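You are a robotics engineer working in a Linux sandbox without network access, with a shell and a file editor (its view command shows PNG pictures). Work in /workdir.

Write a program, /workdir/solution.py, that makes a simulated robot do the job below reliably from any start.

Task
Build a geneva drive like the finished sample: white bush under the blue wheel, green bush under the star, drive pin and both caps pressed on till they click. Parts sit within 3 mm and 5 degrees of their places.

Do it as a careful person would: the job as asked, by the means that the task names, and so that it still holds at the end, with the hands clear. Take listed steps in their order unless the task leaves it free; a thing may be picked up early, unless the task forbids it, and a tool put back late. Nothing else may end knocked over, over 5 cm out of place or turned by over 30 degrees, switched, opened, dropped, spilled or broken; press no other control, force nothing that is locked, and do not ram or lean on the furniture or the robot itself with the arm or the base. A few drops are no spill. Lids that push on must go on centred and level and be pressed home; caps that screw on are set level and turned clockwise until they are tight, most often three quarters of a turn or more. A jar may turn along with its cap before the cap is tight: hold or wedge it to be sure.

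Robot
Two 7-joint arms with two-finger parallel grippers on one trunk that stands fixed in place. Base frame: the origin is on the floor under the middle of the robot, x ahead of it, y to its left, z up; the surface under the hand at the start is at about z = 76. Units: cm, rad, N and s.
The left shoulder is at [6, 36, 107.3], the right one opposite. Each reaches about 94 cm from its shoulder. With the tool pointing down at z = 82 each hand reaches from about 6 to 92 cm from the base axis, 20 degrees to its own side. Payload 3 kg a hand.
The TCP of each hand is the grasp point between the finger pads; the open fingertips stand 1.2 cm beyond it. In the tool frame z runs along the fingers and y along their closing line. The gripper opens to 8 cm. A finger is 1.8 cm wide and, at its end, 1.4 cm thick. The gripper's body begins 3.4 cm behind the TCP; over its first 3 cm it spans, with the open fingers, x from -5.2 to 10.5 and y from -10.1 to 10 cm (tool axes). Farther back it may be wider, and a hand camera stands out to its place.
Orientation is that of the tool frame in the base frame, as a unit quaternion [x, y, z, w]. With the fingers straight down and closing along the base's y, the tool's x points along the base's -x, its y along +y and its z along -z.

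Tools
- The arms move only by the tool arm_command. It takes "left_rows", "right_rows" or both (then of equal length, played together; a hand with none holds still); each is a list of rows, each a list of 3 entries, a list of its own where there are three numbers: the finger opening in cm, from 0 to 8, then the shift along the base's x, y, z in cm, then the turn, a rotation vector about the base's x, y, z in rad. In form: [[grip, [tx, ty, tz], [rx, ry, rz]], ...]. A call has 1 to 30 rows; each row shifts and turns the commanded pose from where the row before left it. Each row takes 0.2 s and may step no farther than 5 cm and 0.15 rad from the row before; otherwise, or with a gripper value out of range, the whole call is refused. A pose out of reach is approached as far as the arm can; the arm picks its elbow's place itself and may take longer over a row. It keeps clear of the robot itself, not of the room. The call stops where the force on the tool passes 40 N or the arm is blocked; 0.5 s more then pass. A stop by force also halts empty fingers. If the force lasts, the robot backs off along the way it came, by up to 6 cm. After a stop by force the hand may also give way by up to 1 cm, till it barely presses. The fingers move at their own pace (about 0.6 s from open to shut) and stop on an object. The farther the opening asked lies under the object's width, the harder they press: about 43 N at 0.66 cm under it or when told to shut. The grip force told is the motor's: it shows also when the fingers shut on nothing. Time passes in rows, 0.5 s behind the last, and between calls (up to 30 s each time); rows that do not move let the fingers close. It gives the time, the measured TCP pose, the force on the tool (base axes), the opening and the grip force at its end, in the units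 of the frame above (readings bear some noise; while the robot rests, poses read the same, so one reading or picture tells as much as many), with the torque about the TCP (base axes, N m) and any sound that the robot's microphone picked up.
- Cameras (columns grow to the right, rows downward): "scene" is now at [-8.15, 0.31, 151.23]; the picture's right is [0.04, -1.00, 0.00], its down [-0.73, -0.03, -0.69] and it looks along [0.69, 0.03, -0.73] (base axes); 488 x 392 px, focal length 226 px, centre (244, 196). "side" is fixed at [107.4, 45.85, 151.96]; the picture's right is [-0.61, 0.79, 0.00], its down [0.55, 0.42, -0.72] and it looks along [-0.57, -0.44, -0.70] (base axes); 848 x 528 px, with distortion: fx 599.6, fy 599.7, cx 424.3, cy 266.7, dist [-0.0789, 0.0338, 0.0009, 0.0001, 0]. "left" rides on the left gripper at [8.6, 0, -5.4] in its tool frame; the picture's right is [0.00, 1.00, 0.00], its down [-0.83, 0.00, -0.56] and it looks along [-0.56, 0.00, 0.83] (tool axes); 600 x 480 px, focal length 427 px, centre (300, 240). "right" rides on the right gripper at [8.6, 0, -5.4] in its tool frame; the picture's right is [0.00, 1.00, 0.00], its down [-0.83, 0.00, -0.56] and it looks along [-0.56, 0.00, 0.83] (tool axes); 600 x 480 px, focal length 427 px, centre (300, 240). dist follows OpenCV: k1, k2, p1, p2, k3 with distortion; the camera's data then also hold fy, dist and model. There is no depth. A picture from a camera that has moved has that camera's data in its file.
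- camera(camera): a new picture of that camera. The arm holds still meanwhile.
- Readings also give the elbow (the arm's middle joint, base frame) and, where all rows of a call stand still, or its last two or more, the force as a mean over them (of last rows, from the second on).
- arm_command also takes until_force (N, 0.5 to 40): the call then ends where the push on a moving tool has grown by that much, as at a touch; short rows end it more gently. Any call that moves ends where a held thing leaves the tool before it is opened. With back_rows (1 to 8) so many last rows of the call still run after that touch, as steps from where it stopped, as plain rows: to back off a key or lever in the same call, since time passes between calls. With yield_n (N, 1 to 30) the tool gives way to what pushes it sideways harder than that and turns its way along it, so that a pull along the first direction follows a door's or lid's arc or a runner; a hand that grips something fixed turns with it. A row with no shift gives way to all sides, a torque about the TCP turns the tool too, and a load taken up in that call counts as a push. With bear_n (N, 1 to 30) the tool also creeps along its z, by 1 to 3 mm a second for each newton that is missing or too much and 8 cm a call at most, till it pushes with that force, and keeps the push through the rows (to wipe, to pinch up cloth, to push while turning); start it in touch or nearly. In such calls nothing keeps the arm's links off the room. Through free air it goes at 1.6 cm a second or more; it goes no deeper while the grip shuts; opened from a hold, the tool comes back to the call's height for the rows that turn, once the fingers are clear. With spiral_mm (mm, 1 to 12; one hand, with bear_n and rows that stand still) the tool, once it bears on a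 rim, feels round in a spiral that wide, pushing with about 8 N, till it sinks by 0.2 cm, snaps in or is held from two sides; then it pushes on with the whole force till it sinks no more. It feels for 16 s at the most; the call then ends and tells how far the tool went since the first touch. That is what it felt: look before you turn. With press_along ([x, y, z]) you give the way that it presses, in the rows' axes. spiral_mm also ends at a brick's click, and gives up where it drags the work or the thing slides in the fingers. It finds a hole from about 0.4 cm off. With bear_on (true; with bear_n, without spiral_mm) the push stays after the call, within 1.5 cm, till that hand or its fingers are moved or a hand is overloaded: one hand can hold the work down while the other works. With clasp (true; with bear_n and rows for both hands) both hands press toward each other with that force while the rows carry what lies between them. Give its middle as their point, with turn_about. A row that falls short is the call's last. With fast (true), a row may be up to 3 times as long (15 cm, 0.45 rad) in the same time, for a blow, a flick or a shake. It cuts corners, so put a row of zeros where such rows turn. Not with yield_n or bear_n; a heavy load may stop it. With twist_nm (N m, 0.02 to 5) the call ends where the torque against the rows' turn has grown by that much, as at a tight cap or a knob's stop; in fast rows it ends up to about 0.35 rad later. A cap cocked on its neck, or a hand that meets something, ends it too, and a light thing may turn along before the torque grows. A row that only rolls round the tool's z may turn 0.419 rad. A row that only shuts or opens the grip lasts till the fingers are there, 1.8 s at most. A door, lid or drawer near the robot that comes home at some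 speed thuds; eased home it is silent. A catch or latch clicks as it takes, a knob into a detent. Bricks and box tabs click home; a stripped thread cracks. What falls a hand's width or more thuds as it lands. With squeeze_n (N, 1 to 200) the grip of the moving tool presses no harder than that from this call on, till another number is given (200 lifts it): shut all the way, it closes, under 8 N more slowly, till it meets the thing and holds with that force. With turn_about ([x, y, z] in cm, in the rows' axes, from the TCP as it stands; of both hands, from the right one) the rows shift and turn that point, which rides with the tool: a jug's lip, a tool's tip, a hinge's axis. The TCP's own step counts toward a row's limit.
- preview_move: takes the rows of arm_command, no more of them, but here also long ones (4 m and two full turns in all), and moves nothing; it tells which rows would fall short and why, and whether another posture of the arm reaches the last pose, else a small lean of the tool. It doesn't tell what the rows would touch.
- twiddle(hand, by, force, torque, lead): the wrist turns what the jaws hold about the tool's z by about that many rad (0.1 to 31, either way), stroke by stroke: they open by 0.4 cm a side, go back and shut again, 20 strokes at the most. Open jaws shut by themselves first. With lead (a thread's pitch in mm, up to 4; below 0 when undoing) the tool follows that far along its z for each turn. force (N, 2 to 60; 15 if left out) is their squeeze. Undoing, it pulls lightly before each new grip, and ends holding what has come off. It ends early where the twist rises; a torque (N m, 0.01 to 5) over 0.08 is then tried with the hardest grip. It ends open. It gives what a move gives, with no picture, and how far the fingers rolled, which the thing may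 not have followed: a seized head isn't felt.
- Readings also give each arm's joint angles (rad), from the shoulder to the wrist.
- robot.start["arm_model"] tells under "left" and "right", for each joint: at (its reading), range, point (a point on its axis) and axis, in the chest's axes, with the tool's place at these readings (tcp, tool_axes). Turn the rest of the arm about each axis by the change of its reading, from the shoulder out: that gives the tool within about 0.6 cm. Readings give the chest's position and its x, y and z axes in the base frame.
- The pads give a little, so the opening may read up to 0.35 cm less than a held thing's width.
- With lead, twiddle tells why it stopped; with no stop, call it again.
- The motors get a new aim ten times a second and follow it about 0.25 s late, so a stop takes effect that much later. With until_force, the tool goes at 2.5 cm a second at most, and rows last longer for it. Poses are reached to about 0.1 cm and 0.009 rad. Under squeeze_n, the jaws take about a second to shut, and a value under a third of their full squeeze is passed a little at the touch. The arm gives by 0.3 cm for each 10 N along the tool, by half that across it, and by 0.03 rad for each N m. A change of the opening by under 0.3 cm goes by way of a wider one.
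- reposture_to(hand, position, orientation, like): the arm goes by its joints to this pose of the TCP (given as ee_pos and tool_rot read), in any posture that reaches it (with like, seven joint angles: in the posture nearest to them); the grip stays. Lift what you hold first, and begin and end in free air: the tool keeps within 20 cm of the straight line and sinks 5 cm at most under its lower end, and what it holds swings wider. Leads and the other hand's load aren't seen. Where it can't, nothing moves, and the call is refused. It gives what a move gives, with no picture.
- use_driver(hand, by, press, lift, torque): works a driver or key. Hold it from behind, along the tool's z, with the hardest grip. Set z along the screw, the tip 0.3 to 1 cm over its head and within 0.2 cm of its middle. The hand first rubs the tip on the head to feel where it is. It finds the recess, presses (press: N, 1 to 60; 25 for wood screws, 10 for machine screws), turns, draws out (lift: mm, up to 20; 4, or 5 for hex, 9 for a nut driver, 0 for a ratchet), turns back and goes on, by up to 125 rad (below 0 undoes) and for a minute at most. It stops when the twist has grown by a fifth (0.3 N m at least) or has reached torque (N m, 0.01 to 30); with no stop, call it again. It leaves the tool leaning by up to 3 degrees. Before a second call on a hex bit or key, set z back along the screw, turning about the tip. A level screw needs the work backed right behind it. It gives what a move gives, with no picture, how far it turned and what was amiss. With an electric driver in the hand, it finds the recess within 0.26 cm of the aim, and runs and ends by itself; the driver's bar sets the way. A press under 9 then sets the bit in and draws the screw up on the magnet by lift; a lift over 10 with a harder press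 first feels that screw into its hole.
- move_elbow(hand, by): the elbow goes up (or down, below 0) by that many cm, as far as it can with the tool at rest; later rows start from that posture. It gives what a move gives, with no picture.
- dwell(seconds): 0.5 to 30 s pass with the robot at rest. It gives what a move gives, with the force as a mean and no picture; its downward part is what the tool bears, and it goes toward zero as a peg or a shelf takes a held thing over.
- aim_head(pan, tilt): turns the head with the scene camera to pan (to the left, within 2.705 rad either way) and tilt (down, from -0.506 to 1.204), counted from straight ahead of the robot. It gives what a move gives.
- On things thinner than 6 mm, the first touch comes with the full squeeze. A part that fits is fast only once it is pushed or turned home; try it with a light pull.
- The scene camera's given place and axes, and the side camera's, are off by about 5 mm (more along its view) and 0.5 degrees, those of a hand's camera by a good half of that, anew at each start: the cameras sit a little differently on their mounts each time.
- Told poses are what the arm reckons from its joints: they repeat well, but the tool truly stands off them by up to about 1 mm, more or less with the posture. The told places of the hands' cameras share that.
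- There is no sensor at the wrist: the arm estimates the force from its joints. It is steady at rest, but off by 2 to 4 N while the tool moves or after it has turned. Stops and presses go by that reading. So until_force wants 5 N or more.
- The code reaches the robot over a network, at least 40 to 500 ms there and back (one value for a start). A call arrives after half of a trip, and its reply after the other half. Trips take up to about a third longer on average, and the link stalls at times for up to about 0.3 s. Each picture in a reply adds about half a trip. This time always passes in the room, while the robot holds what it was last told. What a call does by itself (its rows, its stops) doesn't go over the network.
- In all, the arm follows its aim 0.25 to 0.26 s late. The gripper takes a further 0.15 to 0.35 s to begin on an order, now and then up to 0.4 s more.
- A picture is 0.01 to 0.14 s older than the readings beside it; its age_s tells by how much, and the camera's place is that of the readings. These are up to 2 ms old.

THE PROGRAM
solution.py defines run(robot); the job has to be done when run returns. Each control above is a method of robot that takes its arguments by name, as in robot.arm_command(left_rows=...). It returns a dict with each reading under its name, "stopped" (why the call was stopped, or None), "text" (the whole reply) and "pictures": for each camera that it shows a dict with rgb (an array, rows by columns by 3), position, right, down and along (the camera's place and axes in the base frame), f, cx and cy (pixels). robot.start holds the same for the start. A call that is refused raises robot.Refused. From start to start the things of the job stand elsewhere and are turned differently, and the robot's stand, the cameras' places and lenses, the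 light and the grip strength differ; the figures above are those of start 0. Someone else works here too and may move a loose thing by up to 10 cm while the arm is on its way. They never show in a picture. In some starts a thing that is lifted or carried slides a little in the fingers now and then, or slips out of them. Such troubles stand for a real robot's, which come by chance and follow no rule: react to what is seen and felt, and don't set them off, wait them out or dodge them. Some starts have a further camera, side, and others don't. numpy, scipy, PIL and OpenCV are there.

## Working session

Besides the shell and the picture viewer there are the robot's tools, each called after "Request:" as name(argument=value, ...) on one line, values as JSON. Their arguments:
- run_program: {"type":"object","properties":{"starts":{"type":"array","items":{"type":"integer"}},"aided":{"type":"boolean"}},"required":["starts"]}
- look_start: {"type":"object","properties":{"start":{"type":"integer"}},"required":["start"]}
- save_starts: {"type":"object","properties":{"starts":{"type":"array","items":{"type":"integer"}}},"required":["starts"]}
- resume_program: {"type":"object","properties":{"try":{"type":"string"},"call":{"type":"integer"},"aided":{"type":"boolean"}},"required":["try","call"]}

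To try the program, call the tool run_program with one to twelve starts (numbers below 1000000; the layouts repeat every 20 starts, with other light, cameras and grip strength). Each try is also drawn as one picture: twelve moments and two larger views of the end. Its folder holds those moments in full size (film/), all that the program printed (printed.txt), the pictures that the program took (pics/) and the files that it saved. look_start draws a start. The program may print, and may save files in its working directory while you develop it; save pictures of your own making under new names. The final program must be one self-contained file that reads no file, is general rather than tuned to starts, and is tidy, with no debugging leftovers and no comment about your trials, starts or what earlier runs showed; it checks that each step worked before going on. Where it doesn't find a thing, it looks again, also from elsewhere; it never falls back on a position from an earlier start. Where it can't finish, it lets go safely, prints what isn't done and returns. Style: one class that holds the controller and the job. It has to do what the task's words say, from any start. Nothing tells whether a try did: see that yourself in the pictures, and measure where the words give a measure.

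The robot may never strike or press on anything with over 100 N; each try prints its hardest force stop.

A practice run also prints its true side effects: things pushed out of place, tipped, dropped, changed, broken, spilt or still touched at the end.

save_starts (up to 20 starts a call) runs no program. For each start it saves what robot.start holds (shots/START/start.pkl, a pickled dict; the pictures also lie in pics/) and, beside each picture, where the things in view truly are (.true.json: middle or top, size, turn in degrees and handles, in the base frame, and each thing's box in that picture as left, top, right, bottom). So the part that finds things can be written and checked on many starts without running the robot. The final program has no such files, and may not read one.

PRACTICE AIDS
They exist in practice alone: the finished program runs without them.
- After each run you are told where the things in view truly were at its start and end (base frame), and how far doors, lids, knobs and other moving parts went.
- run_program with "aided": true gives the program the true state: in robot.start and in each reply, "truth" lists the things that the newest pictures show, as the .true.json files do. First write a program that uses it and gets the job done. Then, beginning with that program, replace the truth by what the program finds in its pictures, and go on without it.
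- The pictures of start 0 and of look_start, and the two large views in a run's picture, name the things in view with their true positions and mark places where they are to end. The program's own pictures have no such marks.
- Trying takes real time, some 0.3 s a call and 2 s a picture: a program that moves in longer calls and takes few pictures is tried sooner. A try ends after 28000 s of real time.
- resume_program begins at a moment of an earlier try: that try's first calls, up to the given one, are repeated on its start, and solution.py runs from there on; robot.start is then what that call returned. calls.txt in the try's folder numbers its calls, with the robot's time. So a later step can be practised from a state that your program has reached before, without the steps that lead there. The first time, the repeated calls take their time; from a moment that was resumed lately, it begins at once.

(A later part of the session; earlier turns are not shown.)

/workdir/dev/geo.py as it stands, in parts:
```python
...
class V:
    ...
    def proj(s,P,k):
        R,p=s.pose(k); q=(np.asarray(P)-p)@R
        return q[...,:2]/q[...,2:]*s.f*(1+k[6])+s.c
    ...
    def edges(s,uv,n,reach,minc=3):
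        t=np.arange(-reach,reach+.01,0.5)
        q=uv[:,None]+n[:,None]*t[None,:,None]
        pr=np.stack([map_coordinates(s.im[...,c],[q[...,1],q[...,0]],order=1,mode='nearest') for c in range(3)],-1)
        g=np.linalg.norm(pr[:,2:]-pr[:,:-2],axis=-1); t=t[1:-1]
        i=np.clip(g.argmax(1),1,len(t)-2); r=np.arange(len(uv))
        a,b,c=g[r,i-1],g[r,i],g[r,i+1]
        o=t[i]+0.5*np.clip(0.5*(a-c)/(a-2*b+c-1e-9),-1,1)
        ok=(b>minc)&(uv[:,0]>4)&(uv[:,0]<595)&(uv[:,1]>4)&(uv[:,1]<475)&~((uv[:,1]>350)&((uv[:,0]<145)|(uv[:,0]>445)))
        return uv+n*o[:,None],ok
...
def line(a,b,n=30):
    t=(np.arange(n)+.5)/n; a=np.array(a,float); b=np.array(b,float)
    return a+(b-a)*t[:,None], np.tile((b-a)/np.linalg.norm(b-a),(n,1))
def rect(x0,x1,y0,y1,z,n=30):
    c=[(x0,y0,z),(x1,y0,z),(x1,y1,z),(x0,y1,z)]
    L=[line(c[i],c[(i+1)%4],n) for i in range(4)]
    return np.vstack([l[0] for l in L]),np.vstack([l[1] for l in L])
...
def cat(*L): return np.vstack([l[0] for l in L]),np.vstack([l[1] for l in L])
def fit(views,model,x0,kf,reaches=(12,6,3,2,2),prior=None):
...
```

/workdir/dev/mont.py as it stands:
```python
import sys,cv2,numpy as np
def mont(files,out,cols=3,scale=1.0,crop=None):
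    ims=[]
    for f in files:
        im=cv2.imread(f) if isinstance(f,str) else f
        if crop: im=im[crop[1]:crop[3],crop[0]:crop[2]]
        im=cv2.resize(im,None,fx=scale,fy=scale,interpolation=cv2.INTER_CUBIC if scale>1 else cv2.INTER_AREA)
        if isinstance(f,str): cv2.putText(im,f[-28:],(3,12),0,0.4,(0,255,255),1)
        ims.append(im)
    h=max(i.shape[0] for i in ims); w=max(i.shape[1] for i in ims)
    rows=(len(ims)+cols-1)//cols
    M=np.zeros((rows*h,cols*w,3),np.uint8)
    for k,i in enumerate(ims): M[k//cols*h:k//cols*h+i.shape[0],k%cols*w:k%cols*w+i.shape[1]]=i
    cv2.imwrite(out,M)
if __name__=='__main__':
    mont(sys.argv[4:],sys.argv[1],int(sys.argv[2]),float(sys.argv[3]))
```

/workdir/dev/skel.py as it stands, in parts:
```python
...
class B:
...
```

```bash
cd /workdir; for s in 0 1 3 9 11 17; do echo "=== $s"; grep -E "^##| grip| over|MOVED|DROPPED|lost|SLID|left the|NO PLAN" runs/004_start$s/printed.txt | sed -e 's/tcp.*\] F.*\] w/w/' -e 's/  */ /g' | cut -c1-100 | awk '{printf "%s%s", (/^##/?"\n":" |"), $0}' | sed -e 's/grip [0-9.]* \[[^]]*\]/grip/' -e 's/over [0-9.]* \[[^]]*\]/over/'; echo; done; grep -A12 "## drive pin" runs/004_start17/printed.txt | cut -c1-200
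```

```text
=== 0

## short bush [55.0, 12.2, 76.5] 0 | grip yaw 91.0 tilt 0 rel [-0.27 0. 0.75] w 2.1 43.1 | over yaw 101.0 tilt 0 rel [-0.27 0.05 0.78] w 2.1 42.9 |SLID [-0.3 0.1 0. ]
## drive wheel [56.4, -10.9, 77.5] 0 | grip yaw -16.0 tilt 0 rel [0.03 0.05 1.62] w 1.54 43.2 | over yaw 91.0 tilt 0 rel [ 0.05 -0.05 1.68] w 1.54 43.2
## long bush [55.0, 17.6, 77.0] 0 | grip yaw -112.0 tilt 0 rel [ 0.04 -0.06 0.73] w 2.1 42.8 | over yaw -132.0 tilt 0 rel [ 0.04 -0.05 0.73] w 2.1 43.0
## star wheel [74.5, -9.7, 77.0] 0 | grip yaw -72.0 tilt 0 rel [ 0.19 -0.01 1.1 ] w 2.07 43.3 | over yaw -90.0 tilt 1 rel [0.17 0.06 1.13] w 2.07 43.0 |SLID [ 0.1 -0.1 0. ]
## drive pin [63.2, 34.9, 78.2] 0 | grip yaw 129.0 tilt 0 rel [0.12 0.03 1.21] w 1.61 42.9 | over yaw 89.0 tilt 0 rel [0.16 0.02 1.2 ] w 1.61 43.0
## shaft cap [48.3, 7.6, 76.7] 0 | grip yaw -62.0 tilt 0 rel [-0.12 -0.04 0.53] w 2.13 0.3 | over yaw -51.0 tilt 2 rel [-0.05 0. 1.53] w 1.64 43.2
## shaft cap [66.8, 33.1, 76.7] 0 | grip yaw -2.0 tilt 0 rel [0.08 0.03 0.52] w 1.72 43.2 | over yaw -2.0 tilt 2 rel [-0.01 0.05 1.26] w 1.69 43.0
=== 1

## short bush [48.3, 30.8, 76.5] 0 | grip yaw -174.0 tilt 0 rel [0.1 0.04 0.81] w 2.12 30.0 | over yaw 76.0 tilt 0 rel [ 0.09 -0.01 0.84] w 2.12 29.6
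## drive wheel [45.1, -16.3, 77.5] 0 | grip yaw 174.0 tilt 0 rel [0.15 0.01 1.75] w 1.56 30.5 | over yaw 90.0 tilt 0 rel [ 0.11 -0.01 1.81] w 1.56 30.2
## long bush [45.9, 10.7, 77.0] 0 | grip yaw 31.0 tilt 0 rel [ 0.01 -0.06 0.88] w 2.12 29.7 | over yaw 22.0 tilt 0 rel [ 0.04 -0.04 0.89] w 2.12 29.8
## star wheel [70.2, -20.9, 77.0] 0 | grip yaw 88.0 tilt 0 rel [ 0.06 -0.05 1.22] w 2.12 29.6 | over yaw 151.0 tilt 0 rel [0.13 0.02 1.3 ] w 2.12 30.0 |SLID [0.1 0.1 0. ]
## drive pin [49.3, 25.5, 78.2] 0 | grip yaw -64.0 tilt 0 rel [-0.04 0.05 1.36] w 1.64 29.7 | over yaw -74.0 tilt 0 rel [-0.1 0.1 1.28] w 1.64 30.2
## shaft cap [54.0, 21.7, 76.7] 0 | grip yaw 0.0 tilt 0 rel [-0.06 0.06 0.63] w 2.76 0.0 | over yaw 0.0 tilt 0 rel [-7.3 15.12 8.15] w 0.0 20.7 |DROPPED t: 197.8 | lost 200.7 [53.9, 21.8, 76.7] yaw 0.0 tilt 0 rel [-7.37 15.03 18.24] w 8.0 0.2
## shaft cap [53.9, 21.8, 76.7] 0 | grip yaw 0.0 tilt 0 rel [-0.02 0.08 0.52] w 1.72 29.8 | over yaw -20.0 tilt 0 rel [0.08 0.06 0.58] w 1.72 30.2
## shaft cap [45.7, 2.4, 76.7] 0 | grip yaw -114.0 tilt 0 rel [ 0.04 -0.05 0.49] w 1.72 29.9 | over yaw -104.0 tilt 0 rel [0.02 0.01 0.62] w 1.72 29.8
=== 3

## short bush [57.0, 21.7, 76.5] 0 | grip yaw 162.0 tilt 0 rel [0.17 0.01 0.75] w 2.12 32.9 | over yaw 83.0 tilt 0 rel [0.15 0.05 0.71] w 2.12 33.0 |SLID [ 0. -0.3 0. ]
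## drive wheel [44.3, -19.5, 77.5] 0 | grip yaw 100.0 tilt 0 rel [-0.16 0. 1.73] w 1.55 33.1 | over yaw 91.0 tilt 0 rel [-0.19 0.03 1.7 ] w 1.55 33.1
## long bush [44.4, 0.5, 77.0] 0 | grip yaw -128.0 tilt 0 rel [-0.1 -0.02 0.56] w 2.1 33.1 | over yaw -128.0 tilt 0 rel [-0.08 -0. 0.57] w 2.1 33.4
## star wheel [64.3, -29.0, 77.0] 0 | grip yaw 171.0 tilt 0 rel [-0.1 0.03 1.01] w 2.1 32.3 | over yaw -150.0 tilt 0 rel [-0.03 0. 1.12] w 2.1 33.1 |SLID [ 0.1 -0.1 0. ]
## drive pin [42.8, 15.3, 78.2] 0 | grip yaw 171.0 tilt 0 rel [-0.01 0.03 1.26] w 1.6 33.1 | over yaw 161.0 tilt 0 rel [ 0.03 -0.03 1.29] w 1.6 33.2 |SLID [ 0.13891658 -0.10053307 0. ]
## shaft cap [67.9, 11.1, 76.7] 0 | grip yaw 76.0 tilt 0 rel [0.06 0.07 0.67] w 1.73 33.1 | over yaw -94.0 tilt 1 rel [ 0.05 -0.04 0.69] w 1.73 32.5
## shaft cap [42.4, 7.0, 76.7] 0 | grip yaw 171.0 tilt 0 rel [-0.26 0.01 0.42] w 1.73 32.7 | STOP stopped in row 11 (right hand): the held thing left the tool; the commanded pose is now the me | over yaw 168.0 tilt 0 rel [-0.61 10.18 9.36] w 0.0 25.5 |DROPPED t: 183.0 | lost 185.0 [45.4, 5.3, 76.7] yaw 168.0 tilt 0 rel [-0.69 10.16 18.27] w 7.97 0.1
## shaft cap [45.4, 5.3, 76.7] 0 | grip yaw 168.0 tilt 0 rel [-0.07 -0.01 0.43] w 1.7 33.1 | over yaw 158.0 tilt 0 rel [-0.1 -0.04 0.5 ] w 1.7 32.7
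=== 9

## short bush [63.8, 6.2, 76.5] 0 | grip yaw 6.0 tilt 0 rel [-0.19 0.02 0.71] w 2.07 44.1 | over yaw 16.0 tilt 0 rel [-0.11 0.02 0.7 ] w 2.07 43.7
## drive wheel [56.0, -28.6, 77.5] 0 | grip yaw 92.0 tilt 0 rel [0.14 0.04 1.72] w 1.55 44.3 | over yaw 91.0 tilt 0 rel [0.21 0.02 1.84] w 1.55 44.2 |SLID [ 0.1 -0.1 0. ]
## long bush [64.6, 16.2, 77.0] 0 |MOVED
## long bush [59.8, 14.7, 77.0] 0 | grip yaw -174.0 tilt 0 rel [0.18 0.05 0.99] w 2.11 43.8 | over yaw -174.0 tilt 0 rel [0.19 0.05 0.97] w 2.11 44.6 |SLID [ 0.1 -0.1 0. ]
## star wheel [70.3, -30.3, 77.0] 0 | grip yaw -73.0 tilt 0 rel [0.16 0.05 1.26] w 2.11 44.8 | over yaw -30.0 tilt 0 rel [0.16 0.05 1.33] w 2.11 43.9 |SLID [ 0.1 -0.3 0. ]
## drive pin [80.9, -3.1, 78.2] 0 | grip yaw 163.0 tilt 0 rel [-0.41 -0.05 1.68] w 1.55 43.9 | over yaw 94.0 tilt 0 rel [-0.46 0.07 1.66] w 1.55 43.5 |SLID [ 0.03891658 -0.40053307 0. ]
## shaft cap [56.7, -12.0, 76.7] 0 | grip yaw -115.0 tilt 0 rel [-0.28 0.02 0.47] w 1.7 44.0 | over yaw -116.0 tilt 0 rel [-0.26 0.09 0.73] w 1.7 44.5 |SLID [-0.2 -0.2 0. ]
## shaft cap [56.1, 12.9, 76.7] 0 | grip yaw 50.0 tilt 0 rel [0.01 0.08 0.45] w 1.7 43.8 | over yaw 30.0 tilt 1 rel [0.07 0.04 0.53] w 1.7 43.7
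=== 11

## short bush [64.2, 8.9, 76.5] 0 | grip yaw 137.0 tilt 0 rel [0.11 0.05 0.84] w 2.11 28.0 | over yaw 127.0 tilt 0 rel [0.18 0.01 0.84] w 2.11 27.8
## drive wheel [48.5, -19.7, 77.5] 0 | grip yaw -104.0 tilt 0 rel [ 0.06 -0.08 1.81] w 1.53 28.0 | over yaw 90.0 tilt 0 rel [-0.08 -0.01 1.71] w 1.53 27.8
## long bush [51.3, 2.7, 77.0] 0 |MOVED
## long bush [45.4, 5.6, 77.0] 0 | grip yaw 155.0 tilt 0 rel [0.1 0.07 0.8 ] w 2.11 28.3 | over yaw 145.0 tilt 0 rel [ 0.09 -0.02 0.83] w 2.11 27.8
## star wheel [64.2, -28.2, 77.0] 0 | grip yaw -164.0 tilt 0 rel [0.17 0.08 1.04] w 2.07 27.9 | over yaw -151.0 tilt 0 rel [0.15 0.03 1.07] w 2.07 28.0
## drive pin [49.5, -10.2, 78.2] 0 | grip yaw 151.0 tilt 0 rel [0.11 0.03 1.3 ] w 1.63 27.9 | over yaw 161.0 tilt 0 rel [0.08 0.02 1.27] w 1.63 27.6 |SLID [-0.16108342 -0.00053307 0. ]
## shaft cap [53.6, -9.9, 76.7] 0 | grip yaw -176.0 tilt 0 rel [-0.03 0.02 0.42] w 1.73 27.9 | over yaw -85.0 tilt 0 rel [-0.11 0.04 0.46] w 1.73 28.4
## shaft cap [49.4, 8.5, 76.7] 0 | grip yaw 93.0 tilt 0 rel [-0.05 0.09 0.42] w 1.73 27.8 | over yaw 73.0 tilt 0 rel [-0.09 0.04 0.46] w 1.73 27.9
=== 17

## short bush [61.2, -6.3, 76.5] 0 | grip yaw -35.0 tilt 0 rel [ 0.04 -0.04 0.74] w 2.09 29.2 | over yaw -23.0 tilt 0 rel [0.03 0.02 0.81] w 2.09 29.2
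## drive wheel [55.9, -19.5, 77.5] 0 | grip yaw -123.0 tilt 0 rel [0.02 0.04 1.66] w 1.56 28.7 | over yaw 85.0 tilt 1 rel [-0.05 0.01 2.49] w 1.52 29.8
## long bush [57.1, 4.3, 77.0] 0 | grip yaw -147.0 tilt 0 rel [-0.19 -0. 0.97] w 2.09 29.2 | over yaw -132.0 tilt 0 rel [-0.15 -0.01 1.22] w 2.09 28.8 |SLID [ 0.1 -0.1 0. ]
## star wheel [71.2, -20.9, 77.0] 0 | grip yaw 178.0 tilt 0 rel [-0.17 -0.09 1.14] w 2.13 29.7 | over yaw -150.0 tilt 0 rel [-0.13 0.01 1.17] w 2.13 29.2
## drive pin [83.0, 16.4, 78.2] 0 | grip yaw -72.0 tilt 1 rel [ 0.46 -0. 1.55] w 1.6 28.9 | STOP stopped in row 8 (left hand): the held thing left the tool; the commanded pose is now the meas | over yaw -66.0 tilt 0 rel [2.65 3.39 9.9 ] w 0.0 22.4 |DROPPED t: 144.6 | lost 146.4 [83.0, 16.3, 78.2] yaw -66.0 tilt 0 rel [ 4.59 3.34 16.21] w 8.02 0.1
## drive pin [83.0, 16.3, 78.2] 0 | grip yaw -66.0 tilt 0 rel [ 0.38 -0.02 1.59] w 1.6 28.6 | over yaw -102.0 tilt 0 rel [ 0.5 -0.03 1.58] w 1.6 28.7
## shaft cap [60.9, -2.0, 76.7] 0 | grip yaw -95.0 tilt 0 rel [ 0.02 -0.01 0.53] w 1.75 29.1 | over yaw -105.0 tilt 0 rel [ 0.01 -0.01 0.53] w 1.75 28.2 |SLID [0.2 0.3 0. ]
## shaft cap [61.9, 22.1, 76.7] 0 | grip yaw -152.0 tilt 0 rel [-0.09 -0.07 0.67] w 2.01 0.4 | over yaw -151.0 tilt 2 rel [-0.06 -0.03 1.28] w 1.67 29.0
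## drive pin [83.0, 16.4, 78.2] 0
 plan 1.77 left -0.3 [65.82 -0.32] [62.51 -0.97]
 far 137.7 [83.0, 16.4, 78.2] yaw -72.0 tilt 0 rel [2.76 0.17 9.37] tcp [82.83 16.32 87.97] F [4.1, 6.4, 1.2] w 8.02 0.0
 grip 142.5 [82.9, 16.3, 78.2] yaw -72.0 tilt 1 rel [ 0.46 -0.    1.55] tcp [82.88 16.31 79.82] F [4.6, 5.3, 0.0] w 1.6 28.9
  STOP stopped in row 8 (left hand): the held thing left the tool; the commanded pose is now the measured one
 over 144.6 [83.0, 16.3, 78.2] yaw -66.0 tilt 0 rel [2.65 3.39 9.9 ] tcp [80.34 14.1  88.43] F [3.9, 4.4, -0.2] w 0.0 22.4
DROPPED t: 144.6
left_ee_pos: [80.34, 14.1, 88.43]
left_tool_rot: [0.373, 0.916, -0.054, 0.138]
left_ft_force: [3.9, 4.4, -0.2]
left_torque: [-0.4, -0.04, -0.41]
left_gripper_width: 0.0
left_gripper_force: 22.4
--
## drive pin [83.0, 16.3, 78.2] 0
 plan 1.67 left -0.3 [66.16 -0.52] [62.51 -0.97]
 far 153.8 [83.0, 16.3, 78.2] yaw -66.0 tilt 0 rel [ 2.78 -0.    9.43] tcp [82.91 16.43 88.03] F [3.1, 4.4, 0.5] w 8.02 0.0
 grip 158.6 [83.0, 16.3, 78.2] yaw -66.0 tilt 0 rel [ 0.38 -0.02  1.59] tcp [82.92 16.39 79.83] F [3.6, 5.6, 1.2] w 1.6 28.6
 over 161.7 [76.1, 10.1, 82.6] yaw -102.0 tilt 0 rel [ 0.5  -0.03  1.58] tcp [76.13 10.11 84.26] F [3.1, 3.3, 1.3] w 1.6 28.7
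 touch 163.2 [76.1, 10.1, 82.6] yaw -102.0 tilt 0 rel [ 0.35 -0.02  0.97] tcp [76.14 10.07 83.63] F [-0.2, -1.9, 2.2] w 1.6 29.0
  HEARD snap
  OFF left [ 0.44 -0.18 -0.62] t: 165.7
['t: 165.7', 'heard: snap']
 in 165.7 [76.5, 9.9, 81.3] yaw -102.0 tilt 0 rel [ 0.46 -0.02  1.58] tcp [76.5   9.93 82.94] F [-2.7, 6.1, 14.0] w 1.6 29.0
  OFF left [-0.26 -0.3  -0.89] t: 169.5
 done 169.5 [76.5, 9.9, 81.4] yaw -102.0 tilt 1 rel [2.48 0.36 7.3 ] tcp [76.24  9.63 89.11] F [-0.2, 1.1, 0.8] w 2.39 0.1
 cmd err [-0.26 -0.3  -0.89]
```

```bash
cd /workdir/dev; cat > data.py <<'E'
import pickle,glob,cv2,numpy as np
def load(f):
    d=pickle.load(open(f,'rb'))
    if d['rgb'].ndim<3: d['rgb']=cv2.imdecode(d['rgb'],1)
    d['file']=f
    return d
def shots(run,pat='*'): return [load(f) for f in sorted(glob.glob(f'{run}/shot_*_{pat}.pkl'))]
def true(d,name): return [x for x in d['truth'] if x['name']==name]
E
python3 - <<'E'
from data import *
from mont import mont
S=shots('../runs/004_start17')[:14]
mont([s['rgb'][...,::-1] for s in S],'m.png',5,.6)
for s in S: print(s['hand'],s['last'][s['hand']+'_ee_pos'],s['last'][s['hand']+'_joint angles'])
E
```

```text
left [54.46, 18.01, 114.53] [0.159, 0.082, 0.161, 1.733, 0.093, 1.658, 0.312]
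right [54.45, -18.02, 114.53] [0.222, 0.08, 0.094, 1.735, 0.098, 1.656, 0.307]
right [68.8, -1.41, 102.01] [0.386, 0.717, 0.185, 1.124, -0.115, 1.461, 0.052]
right [72.92, 5.2, 90.89] [0.581, 0.997, -0.058, 0.939, 0.052, 1.208, 1.531]
right [69.19, -1.13, 88.61] [0.326, 0.639, 0.19, 1.752, -0.234, 0.466, 0.15]
right [76.34, -0.96, 90.01] [0.223, 1.052, 0.459, 0.941, -0.421, 1.225, -1.391]
right [75.55, 1.24, 90.81] [0.19, 1.103, 0.623, 0.89, -0.572, 1.285, -2.719]
right [72.86, 1.35, 91.13] [0.051, 0.784, 0.553, 1.583, -0.899, 0.555, -2.316]
left [68.61, 5.13, 102.04] [0.333, 0.632, 0.178, 1.265, -0.103, 1.405, 0.051]
left [73.08, -1.28, 90.78] [0.553, 0.89, -0.072, 1.133, 0.056, 1.119, 1.524]
left [69.03, 4.92, 88.55] [0.279, 0.592, 0.185, 1.838, -0.229, 0.428, 0.152]
left [76.13, 4.92, 89.97] [0.127, 0.958, 0.473, 1.122, -0.421, 1.15, -1.365]
left [77.3, 1.8, 90.74] [0.154, 1.121, 0.63, 0.857, -0.581, 1.302, -2.721]
left [72.84, 2.44, 91.09] [-0.017, 0.733, 0.557, 1.667, -0.929, 0.525, -2.272]
```

View /workdir/dev/m.png

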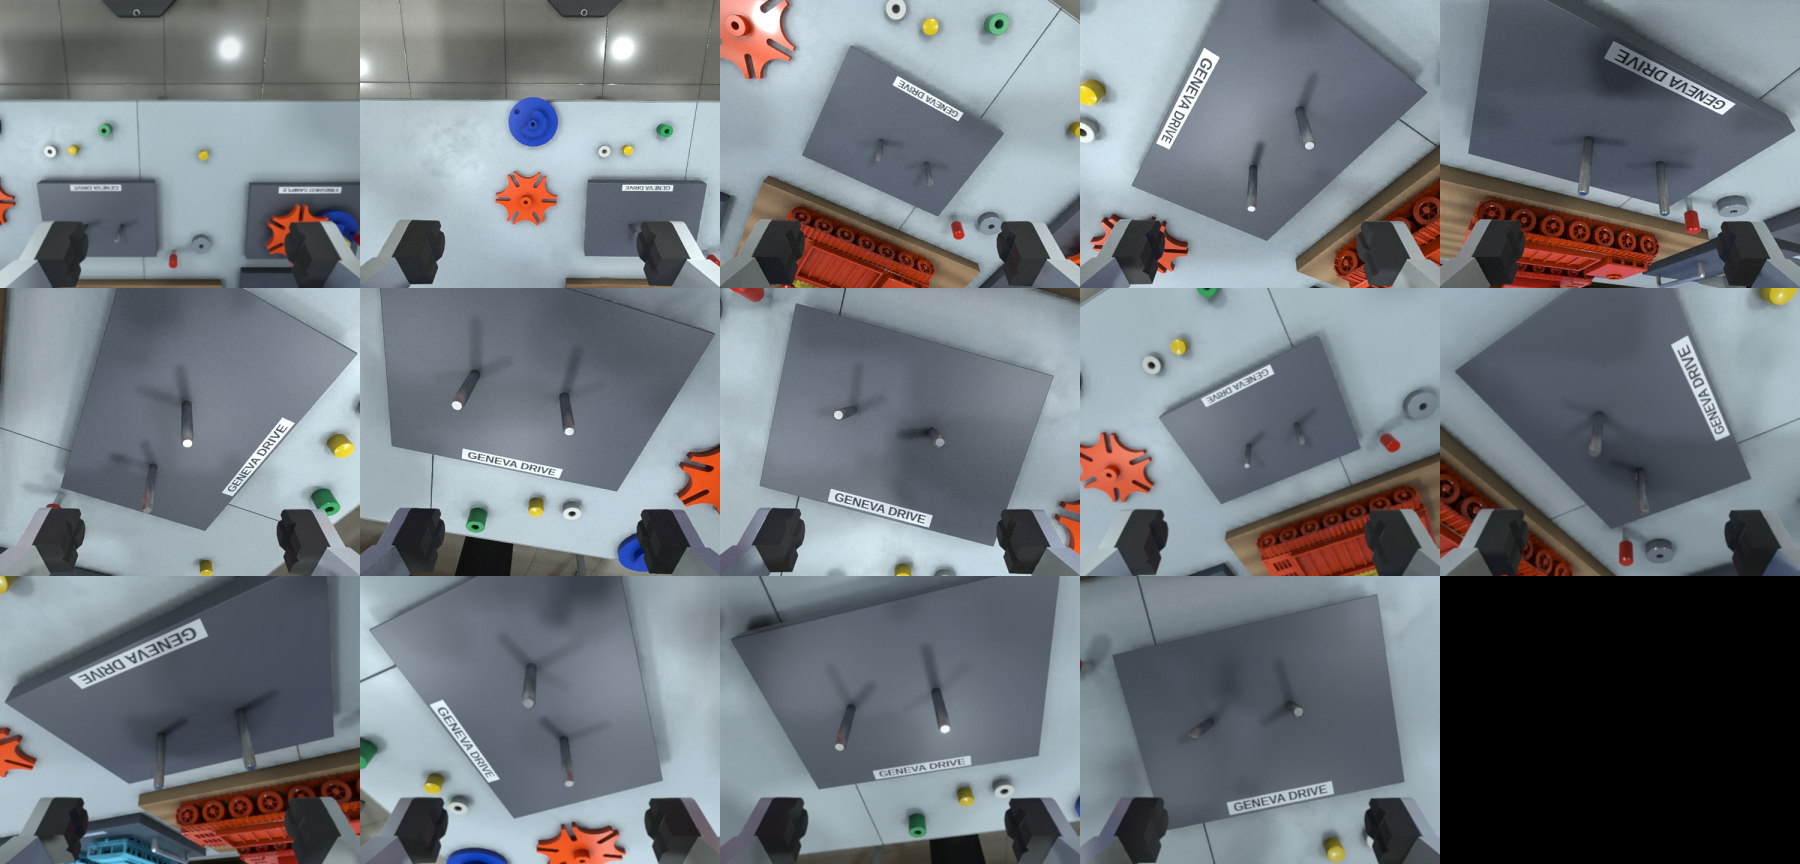

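```bash
cd /workdir/dev; cat > g4.py <<'E'
from geo import *
from data import *
import geo
np.set_printoptions(precision=3,suppress=True,linewidth=170)
class W(V):
    def __init__(s,d):
        s.d=d; s.bgr=d['rgb'][...,::-1].copy(); s.im=cv2.GaussianBlur(d['rgb'].astype(np.float32),(0,0),0.7)
        s.R=Rot.from_matrix(np.array([d['right'],d['down'],d['along']]).T).as_matrix(); s.p=np.array(d['position']); s.f=d['f']; s.c=np.array([d['cx'],d['cy']])
def calib(run,h,freef=False):
    vs=[W(d) for d in shots(run,'cal') if d['hand']==h]
    c=true(vs[0].d,'geneva drive board')[0]['centre']
    def place(x,PT):
        R=Rot.from_rotvec(x[10:13]); return R.apply(PT[0])+x[7:10],R.apply(PT[1])
    P0,T0=rect(-8,8,-11,11,0); N=np.c_[T0[:,1],-T0[:,0],T0[:,2]]
    far=[((P0+[c[0],c[1],78]-v.p)*N).sum(1)>0 for v in vs]
    pr=lambda x:[x[6]*(1e5 if not freef else 1),*(x[:3]/.01),*(x[3:6]/.5),*(x[10:13]/.002)]
    x,per=fit(vs,lambda x,j:place(x,(P0[far[j]],T0[far[j]])),[0]*7+[c[0],c[1],78,0,0,0],lambda x:x[:7],prior=pr,reaches=(25,10,4))
    x,per=fit(vs,lambda x,j:place(x,cat((P0,T0),rect(x[13],x[14],-x[15],x[15],x[16],15))),list(x)+[-7.7,-6.5,4.7,.07],lambda x:x[:7],prior=pr,reaches=(4,3,2,2))
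    x[7:9]-=c[:2]
    return x,per
if __name__=='__main__':
  K={}
  for s in (0,1,3,9,11,17):
    for h in ('left','right'):
        x,per=calib(f'../runs/004_start{s}',h); K[s,h]=x
        print(s,h[0],x[:3]*1000,x[3:6],x[7:10],x[10:13]*1000,x[13:],per, 'f',calib(f'../runs/004_start{s}',h,True)[0][6].round(4))
  pickle.dump(K,open('K.pkl','wb'))
E
python3 g4.py
```

```text
0 l [ 5.322 -2.658 -4.638] [-0.11  -0.016  0.667] [ 0.005 -0.112 78.099] [-0.182  0.465  4.284] [-7.727 -6.506  4.741  0.053] [0.15, 0.1, 0.11, 0.14, 0.23, 0.41] f -0.002
0 r [-4.28   8.596  0.521] [ 0.032 -0.    -0.408] [-0.003  0.032 77.985] [-0.689  0.064  6.444] [-7.731 -6.508  4.734  0.063] [0.14, 0.37, 0.12, 0.21, 0.15, 0.19] f 0.0003
1 l [-6.152  1.296  6.01 ] [-0.019  0.087  0.081] [ 0.134  0.019 78.208] [-0.7   -0.797 -1.57 ] [-7.736 -6.517  4.739  0.051] [0.19, 0.43, 0.16, 0.23, 0.28, 0.08] f -0.0005
1 r [-4.81  -8.275  7.743] [ 0.087  0.136 -0.114] [-0.028 -0.004 78.153] [ 1.777 -1.91  -5.704] [-7.705 -6.482  4.737  0.092] [0.14, 0.37, 0.11, 0.26, 0.12, 0.22] f -0.0014
3 l [-2.225 -1.739  0.154] [ 0.449  0.039 -0.9  ] [-0.049 -0.077 78.106] [-1.339  0.89  -0.078] [-7.759 -6.521  4.752  0.047] [0.18, 0.3, 0.13, 0.13, 0.4, 0.17] f -0.0032
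3 r [-11.405  -4.268  -4.179] [-0.062 -0.021  0.314] [ 0.066 -0.036 78.03 ] [-1.529 -0.054  0.261] [-7.736 -6.516  4.739  0.055] [0.14, 0.59, 0.14, 0.14, 0.21, 0.16] f -0.0003
9 l [-2.812 -0.825  2.992] [-0.089 -0.372 -0.392] [-0.061 -0.021 78.044] [ 1.042  0.383 -2.987] [-7.763 -6.521  4.751  0.053] [0.16, 0.31, 0.17, 0.22, 0.22, 0.15] f -0.0021
9 r [-0.761  5.735  0.203] [-0.171 -0.02  -0.346] [ 0.108 -0.023 78.073] [ 0.271 -2.32  -1.655] [-7.739 -6.495  4.755  0.062] [0.17, 0.16, 0.13, 0.21, 0.18, 0.15] f -0.0013
11 l [ 0.896 -1.746 -0.909] [-0.245  0.286 -0.496] [ 0.069  0.019 78.119] [1.531 2.267 0.04 ] [-7.743 -6.521  4.739  0.045] [0.15, 0.14, 0.21, 0.21, 0.49, 0.13] f -0.0007
11 r [-4.683  0.609  1.93 ] [ 0.242  0.14  -0.156] [-0.044 -0.021 78.027] [ 2.388  1.56  -4.688] [-7.732 -6.492  4.753  0.058] [0.14, 0.16, 0.17, 0.28, 0.21, 0.19] f 0.0001
17 l [-2.301 -3.527  0.608] [-0.179 -0.095  0.144] [ 0.044  0.048 78.027] [ 0.54   2.012 -2.058] [-7.738 -6.501  4.743  0.068] [0.13, 0.14, 0.14, 0.21, 0.26, 0.12] f 0.0019
17 r [-4.002 -3.815 -2.447] [ 0.007 -0.146 -0.138] [-0.093 -0.088 77.964] [-0.372  3.154 -2.738] [-7.731 -6.506  4.735  0.058] [0.19, 0.31, 0.22, 0.13, 0.16, 0.13] f 0.0002
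```

```bash
cd /workdir/dev; cat > g5.py <<'E'
from g4 import *
from mont import mont
K=pickle.load(open('K.pkl','rb'))
ims=[];A=[];B=[]
for (s,h),x in K.items():
    for d in shots(f'../runs/004_start{s}','cal'):
        if d['hand']!=h: continue
        v=W(d); Rt=Rot.from_quat(d['last'][h+'_tool_rot']).as_matrix()
        A.append(Rt.T@v.R); B.append(Rt.T@(v.p-d['last'][h+'_ee_pos']))
np.set_printoptions(precision=4)
print(np.mean(A,0),np.mean(B,0),np.std(B,0),np.std(A,0))
np.set_printoptions(precision=3)
a=np.arctan2(-np.mean(A,0)[0,2],np.mean(A,0)[2,2]); print(a)
M=np.array([[0,1,0],[-np.cos(a),0,-np.sin(a)],[-np.sin(a),0,np.cos(a)]]).T; C=np.mean(B,0)*[1,0,1]
out=[]
for (s,h),x in K.items():
    vs=[W(d) for d in shots(f'../runs/004_start{s}','cal') if d['hand']==h]
    for v in vs: v.R=M; v.p=C
    def model(q,j):
        return cat(*[l for sg,z,y in ((1,q[0],q[2]),(-1,q[1],q[3])) for l in (line((.9,sg*4.3,z),(.9,sg*4.9,z),10),line((.9,sg*y,-.4),(.9,sg*y,.9),10))])
    q,per=fit(vs,model,[1.15,1.15,5.1,5.1],lambda q:x[:7],reaches=(8,4,2)); out.append(q)
    print(s,h[0],q,'z',q[:2].mean().round(3),'dz',(q[0]-q[1]).round(3),'y',q[2:].mean().round(3),'dy',((q[2]-q[3])/2).round(3),per,[v.d['last'][h+'_gripper_width'] for v in vs][:3])
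    v=vs[1]; im=cv2.resize(v.bgr,None,fx=3,fy=3,interpolation=cv2.INTER_CUBIC)
    for u in v.proj(model(q,0)[0],x[:7]): cv2.circle(im,tuple(int(a) for a in np.round(u*3+1)),2,(0,255,0),-1)
    ims.append(cv2.convertScaleAbs(im[1020:,:480],alpha=1.6))
mont(ims[:8],'m.png',4)
print(np.mean(out,0))
E
python3 g5.py
```

```text
[[-0.0003 -0.8269 -0.5623]
 [ 1.     -0.0002 -0.0002]
 [ 0.     -0.5623  0.8269]] [ 8.6197  0.0032 -5.4098] [0.0546 0.054  0.0323] [[0.0016 0.0007 0.001 ]
 [0.     0.0015 0.0012]
 [0.001  0.001  0.0007]]
0.59720909880309
0 l [1.15 1.15 5.1  5.1 ] z 1.15 dz 0.0 y 5.1 dy 0.0 [nan, nan, nan, nan, nan, nan] [8.0, 8.0, 8.0]
0 r [1.15 1.15 5.1  5.1 ] z 1.15 dz 0.0 y 5.1 dy 0.0 [nan, nan, nan, nan, nan, nan] [8.0, 8.0, 8.0]
1 l [1.15 1.15 5.1  5.1 ] z 1.15 dz 0.0 y 5.1 dy 0.0 [nan, nan, nan, nan, nan, nan] [8.0, 8.0, 8.0]
1 r [1.195 0.958 5.1   5.1  ] z 1.077 dz 0.237 y 5.1 dy 0.0 [0.51, 0.53, 1.26, 0.15, 1.7, 0.86] [8.0, 8.0, 8.0]
3 l [0.917 0.912 5.1   5.1  ] z 0.914 dz 0.005 y 5.1 dy 0.0 [nan, nan, nan, nan, nan, nan] [8.0, 8.0, 8.0]
3 r [1.15 1.15 5.1  5.1 ] z 1.15 dz 0.0 y 5.1 dy 0.0 [nan, nan, nan, nan, nan, nan] [8.0, 8.0, 8.0]
9 l [1.15 1.15 5.1  5.1 ] z 1.15 dz 0.0 y 5.1 dy 0.0 [nan, nan, nan, nan, nan, nan] [7.99, 7.99, 7.99]
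9 r [1.15 1.15 5.1  5.1 ] z 1.15 dz 0.0 y 5.1 dy 0.0 [nan, nan, nan, nan, nan, nan] [7.99, 7.99, 7.99]
11 l [0.952 0.95  5.1   5.1  ] z 0.951 dz 0.002 y 5.1 dy 0.0 [0.3, 0.5, 0.57, 0.21, 0.15, 0.19] [7.99, 7.99, 7.99]
11 r [0.938 0.964 5.1   5.1  ] z 0.951 dz -0.027 y 5.1 dy 0.0 [nan, nan, nan, nan, nan, nan] [7.99, 7.99, 7.99]
17 l [1.15 1.15 5.1  5.1 ] z 1.15 dz 0.0 y 5.1 dy 0.0 [nan, nan, nan, nan, nan, nan] [8.02, 8.02, 8.02]
17 r [1.15 1.15 5.1  5.1 ] z 1.15 dz 0.0 y 5.1 dy 0.0 [nan, nan, nan, nan, nan, nan] [8.02, 8.02, 8.02]
[1.1   1.082 5.1   5.1  ]
numpy/_core/fromnumeric.py:3860: RuntimeWarning: Mean of empty slice.
  return _methods._mean(a, axis=axis, dtype=dtype,
numpy/_core/_methods.py:144: RuntimeWarning: invalid value encountered in scalar divide
  ret = ret.dtype.type(ret / rcount)
```

View /workdir/dev/m.png

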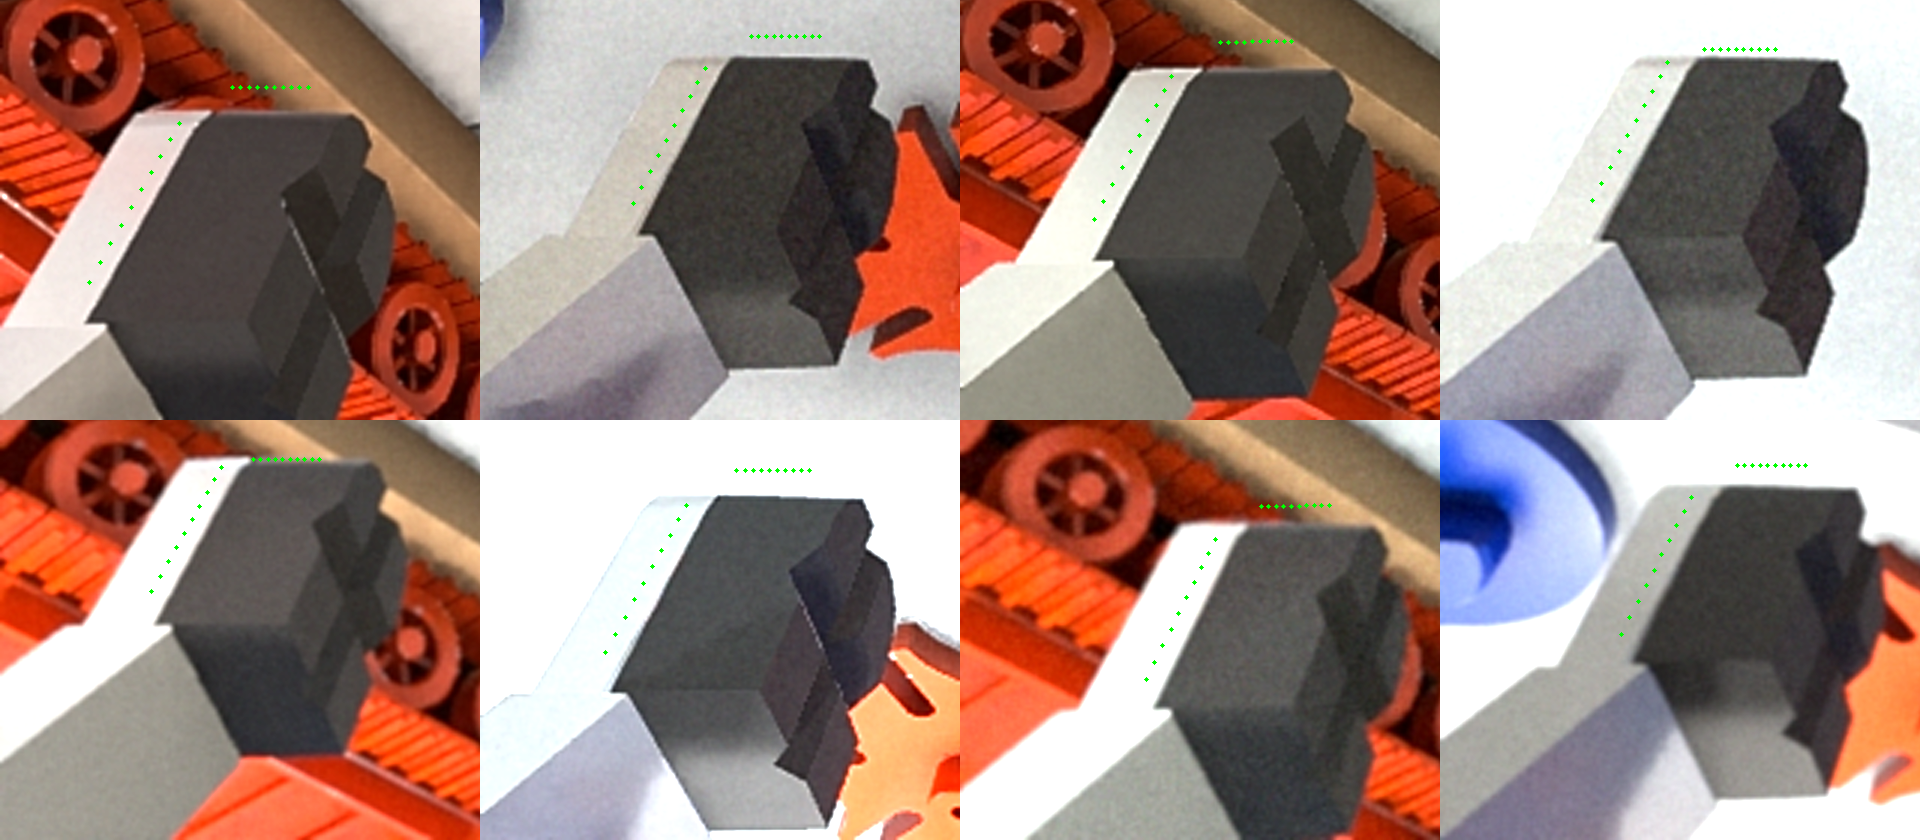

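```bash
cd /workdir/dev; sed -i 's/&~((uv\[:,1\]>350)/\&~((uv[:,1]>getattr(s,"vmax",350))/' geo.py; sed -i 's/for v in vs: v.R=M; v.p=C/for v in vs: v.R=M; v.p=C; v.vmax=999/; s/\[1.15,1.15,5.1,5.1\]/[.95,.95,4.97,4.97]/; s/(.9,sg\*y,.9)/(.9,sg*y,.7)/; s/reaches=(8,4,2)/reaches=(5,3,2)/' g5.py; python3 g5.py; python3 - <<'E'
from data import *
from scipy.spatial.transform import Rotation as Rot
np.set_printoptions(precision=3,suppress=True)
for pat in ('cal','far?','near?','grip?','over?'):
    B=[]
    for s in (0,1,3,9,11,17):
        for d in shots(f'../runs/004_start{s}',pat):
            h=d['hand'];Rt=Rot.from_quat(d['last'][h+'_tool_rot']); B.append(Rt.inv().apply(d['position']-d['last'][h+'_ee_pos']))
    print(pat,np.median(B,0),np.std(B,0))
B=[]
for i in range(20):
    s=pickle.load(open(f'../shots/{i}/start.pkl','rb'))
    for h in ('left','right'): B.append(Rot.from_quat(s[h+'_tool_rot']).inv().apply(s['pictures'][h]['position']-s[h+'_ee_pos']))
print(np.mean(B,0),np.std(B,0))
E
```

```text
[[-0.0003 -0.8269 -0.5623]
 [ 1.     -0.0002 -0.0002]
 [ 0.     -0.5623  0.8269]] [ 8.6197  0.0032 -5.4098] [0.0546 0.054  0.0323] [[0.0016 0.0007 0.001 ]
 [0.     0.0015 0.0012]
 [0.001  0.001  0.0007]]
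0.59720909880309
0 l [0.948 0.939 4.919 4.98 ] z 0.944 dz 0.009 y 4.949 dy -0.031 [0.15, 0.18, 0.08, 0.09, 0.08, 0.11] [8.0, 8.0, 8.0]
0 r [0.989 0.946 4.927 4.966] z 0.968 dz 0.042 y 4.946 dy -0.02 [0.11, 0.09, 0.15, 0.09, 0.1, 0.08] [8.0, 8.0, 8.0]
1 l [0.871 0.935 4.936 4.96 ] z 0.903 dz -0.063 y 4.948 dy -0.012 [0.06, 0.11, 0.15, 0.08, 0.06, 0.09] [8.0, 8.0, 8.0]
1 r [0.867 0.884 4.967 4.916] z 0.876 dz -0.017 y 4.942 dy 0.025 [0.18, 0.13, 0.19, 0.13, 0.16, 0.1] [8.0, 8.0, 8.0]
3 l [0.909 0.896 4.963 4.951] z 0.902 dz 0.013 y 4.957 dy 0.006 [0.19, 0.14, 0.13, 0.15, 0.13, 0.13] [8.0, 8.0, 8.0]
3 r [0.937 0.924 4.966 4.939] z 0.93 dz 0.012 y 4.953 dy 0.014 [0.07, 0.1, 0.08, 0.07, 0.07, 0.07] [8.0, 8.0, 8.0]
9 l [0.941 0.965 4.95  4.951] z 0.953 dz -0.024 y 4.951 dy -0.0 [0.12, 0.22, 0.17, 0.12, 0.13, 0.12] [7.99, 7.99, 7.99]
9 r [0.961 0.955 4.987 4.933] z 0.958 dz 0.006 y 4.96 dy 0.027 [0.14, 0.24, 0.17, 0.13, 0.09, 0.12] [7.99, 7.99, 7.99]
11 l [0.954 0.95  4.949 4.951] z 0.952 dz 0.005 y 4.95 dy -0.001 [0.2, 0.18, 0.19, 0.15, 0.14, 0.17] [7.99, 7.99, 7.99]
11 r [0.931 0.966 4.986 4.943] z 0.948 dz -0.034 y 4.964 dy 0.021 [0.17, 0.17, 0.17, 0.18, 0.21, 0.19] [7.99, 7.99, 7.99]
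17 l [0.972 0.991 4.962 4.926] z 0.981 dz -0.019 y 4.944 dy 0.018 [0.08, 0.18, 0.11, 0.08, 0.11, 0.1] [8.02, 8.02, 8.02]
17 r [0.96  0.965 4.954 4.965] z 0.963 dz -0.005 y 4.96 dy -0.005 [0.16, 0.21, 0.12, 0.11, 0.13, 0.16] [8.02, 8.02, 8.02]
[0.937 0.943 4.956 4.948]
cal [ 8.625  0.009 -5.402] [0.055 0.054 0.032]
far? [ 8.609 -0.018 -5.404] [0.052 0.057 0.029]
near? [ 8.624 -0.01  -5.408] [0.047 0.052 0.031]
grip? [ 8.613 -0.003 -5.406] [0.052 0.057 0.031]
over? [ 8.617 -0.011 -5.407] [0.051 0.061 0.032]
[ 8.623  0.001 -5.409] [0.054 0.046 0.032]
```

```bash
cd /workdir/dev; python3 - <<'E'
from data import *
from scipy.spatial.transform import Rotation as Rot
np.set_printoptions(precision=3,suppress=True)
a=0.5972
M=Rot.from_matrix(np.array([[0,1,0],[-np.cos(a),0,-np.sin(a)],[-np.sin(a),0,np.cos(a)]]).T)
for s in (0,1,3,9):
  D=shots(f'../runs/004_start{s}')
  for h in ('left','right'):
    B=[]
    for d in D:
        if d['hand']!=h: continue
        Rt=Rot.from_quat(d['last'][h+'_tool_rot']); Rc=Rot.from_matrix(np.array([d['right'],d['down'],d['along']]).T)
        B.append([*(Rt.inv().apply(d['position']-d['last'][h+'_ee_pos'])),*((Rt.inv()*Rc*M.inv()).as_rotvec()*1000)])
    print(s,h,len(B),np.mean(B,0),np.std(B,0))
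E
```

```text
0 left 37 [ 8.558 -0.051 -5.438  0.075 -0.314 -2.388] [0.052 0.049 0.016 0.675 0.865 0.932]
0 right 12 [ 8.621  0.03  -5.38  -0.031 -0.391 -2.567] [0.03  0.044 0.014 0.839 0.679 0.781]
1 left 22 [ 8.577  0.021 -5.429  0.178  0.292  0.888] [0.056 0.068 0.022 0.836 1.119 0.983]
1 right 34 [ 8.654  0.03  -5.385 -0.131  0.207  1.158] [0.03  0.03  0.021 0.87  0.804 0.957]
3 left 22 [ 8.643 -0.051 -5.423  0.522 -0.797  0.894] [0.054 0.062 0.022 1.076 1.168 0.856]
3 right 34 [ 8.599 -0.021 -5.379  0.743  0.341  1.299] [0.037 0.04  0.02  1.236 1.144 0.805]
9 left 12 [ 8.653 -0.043 -5.441 -0.44  -0.261  1.645] [0.063 0.059 0.019 0.82  0.604 0.853]
9 right 39 [ 8.594 -0.023 -5.378  0.322 -0.52   1.314] [0.034 0.024 0.019 0.902 0.973 0.761]
```

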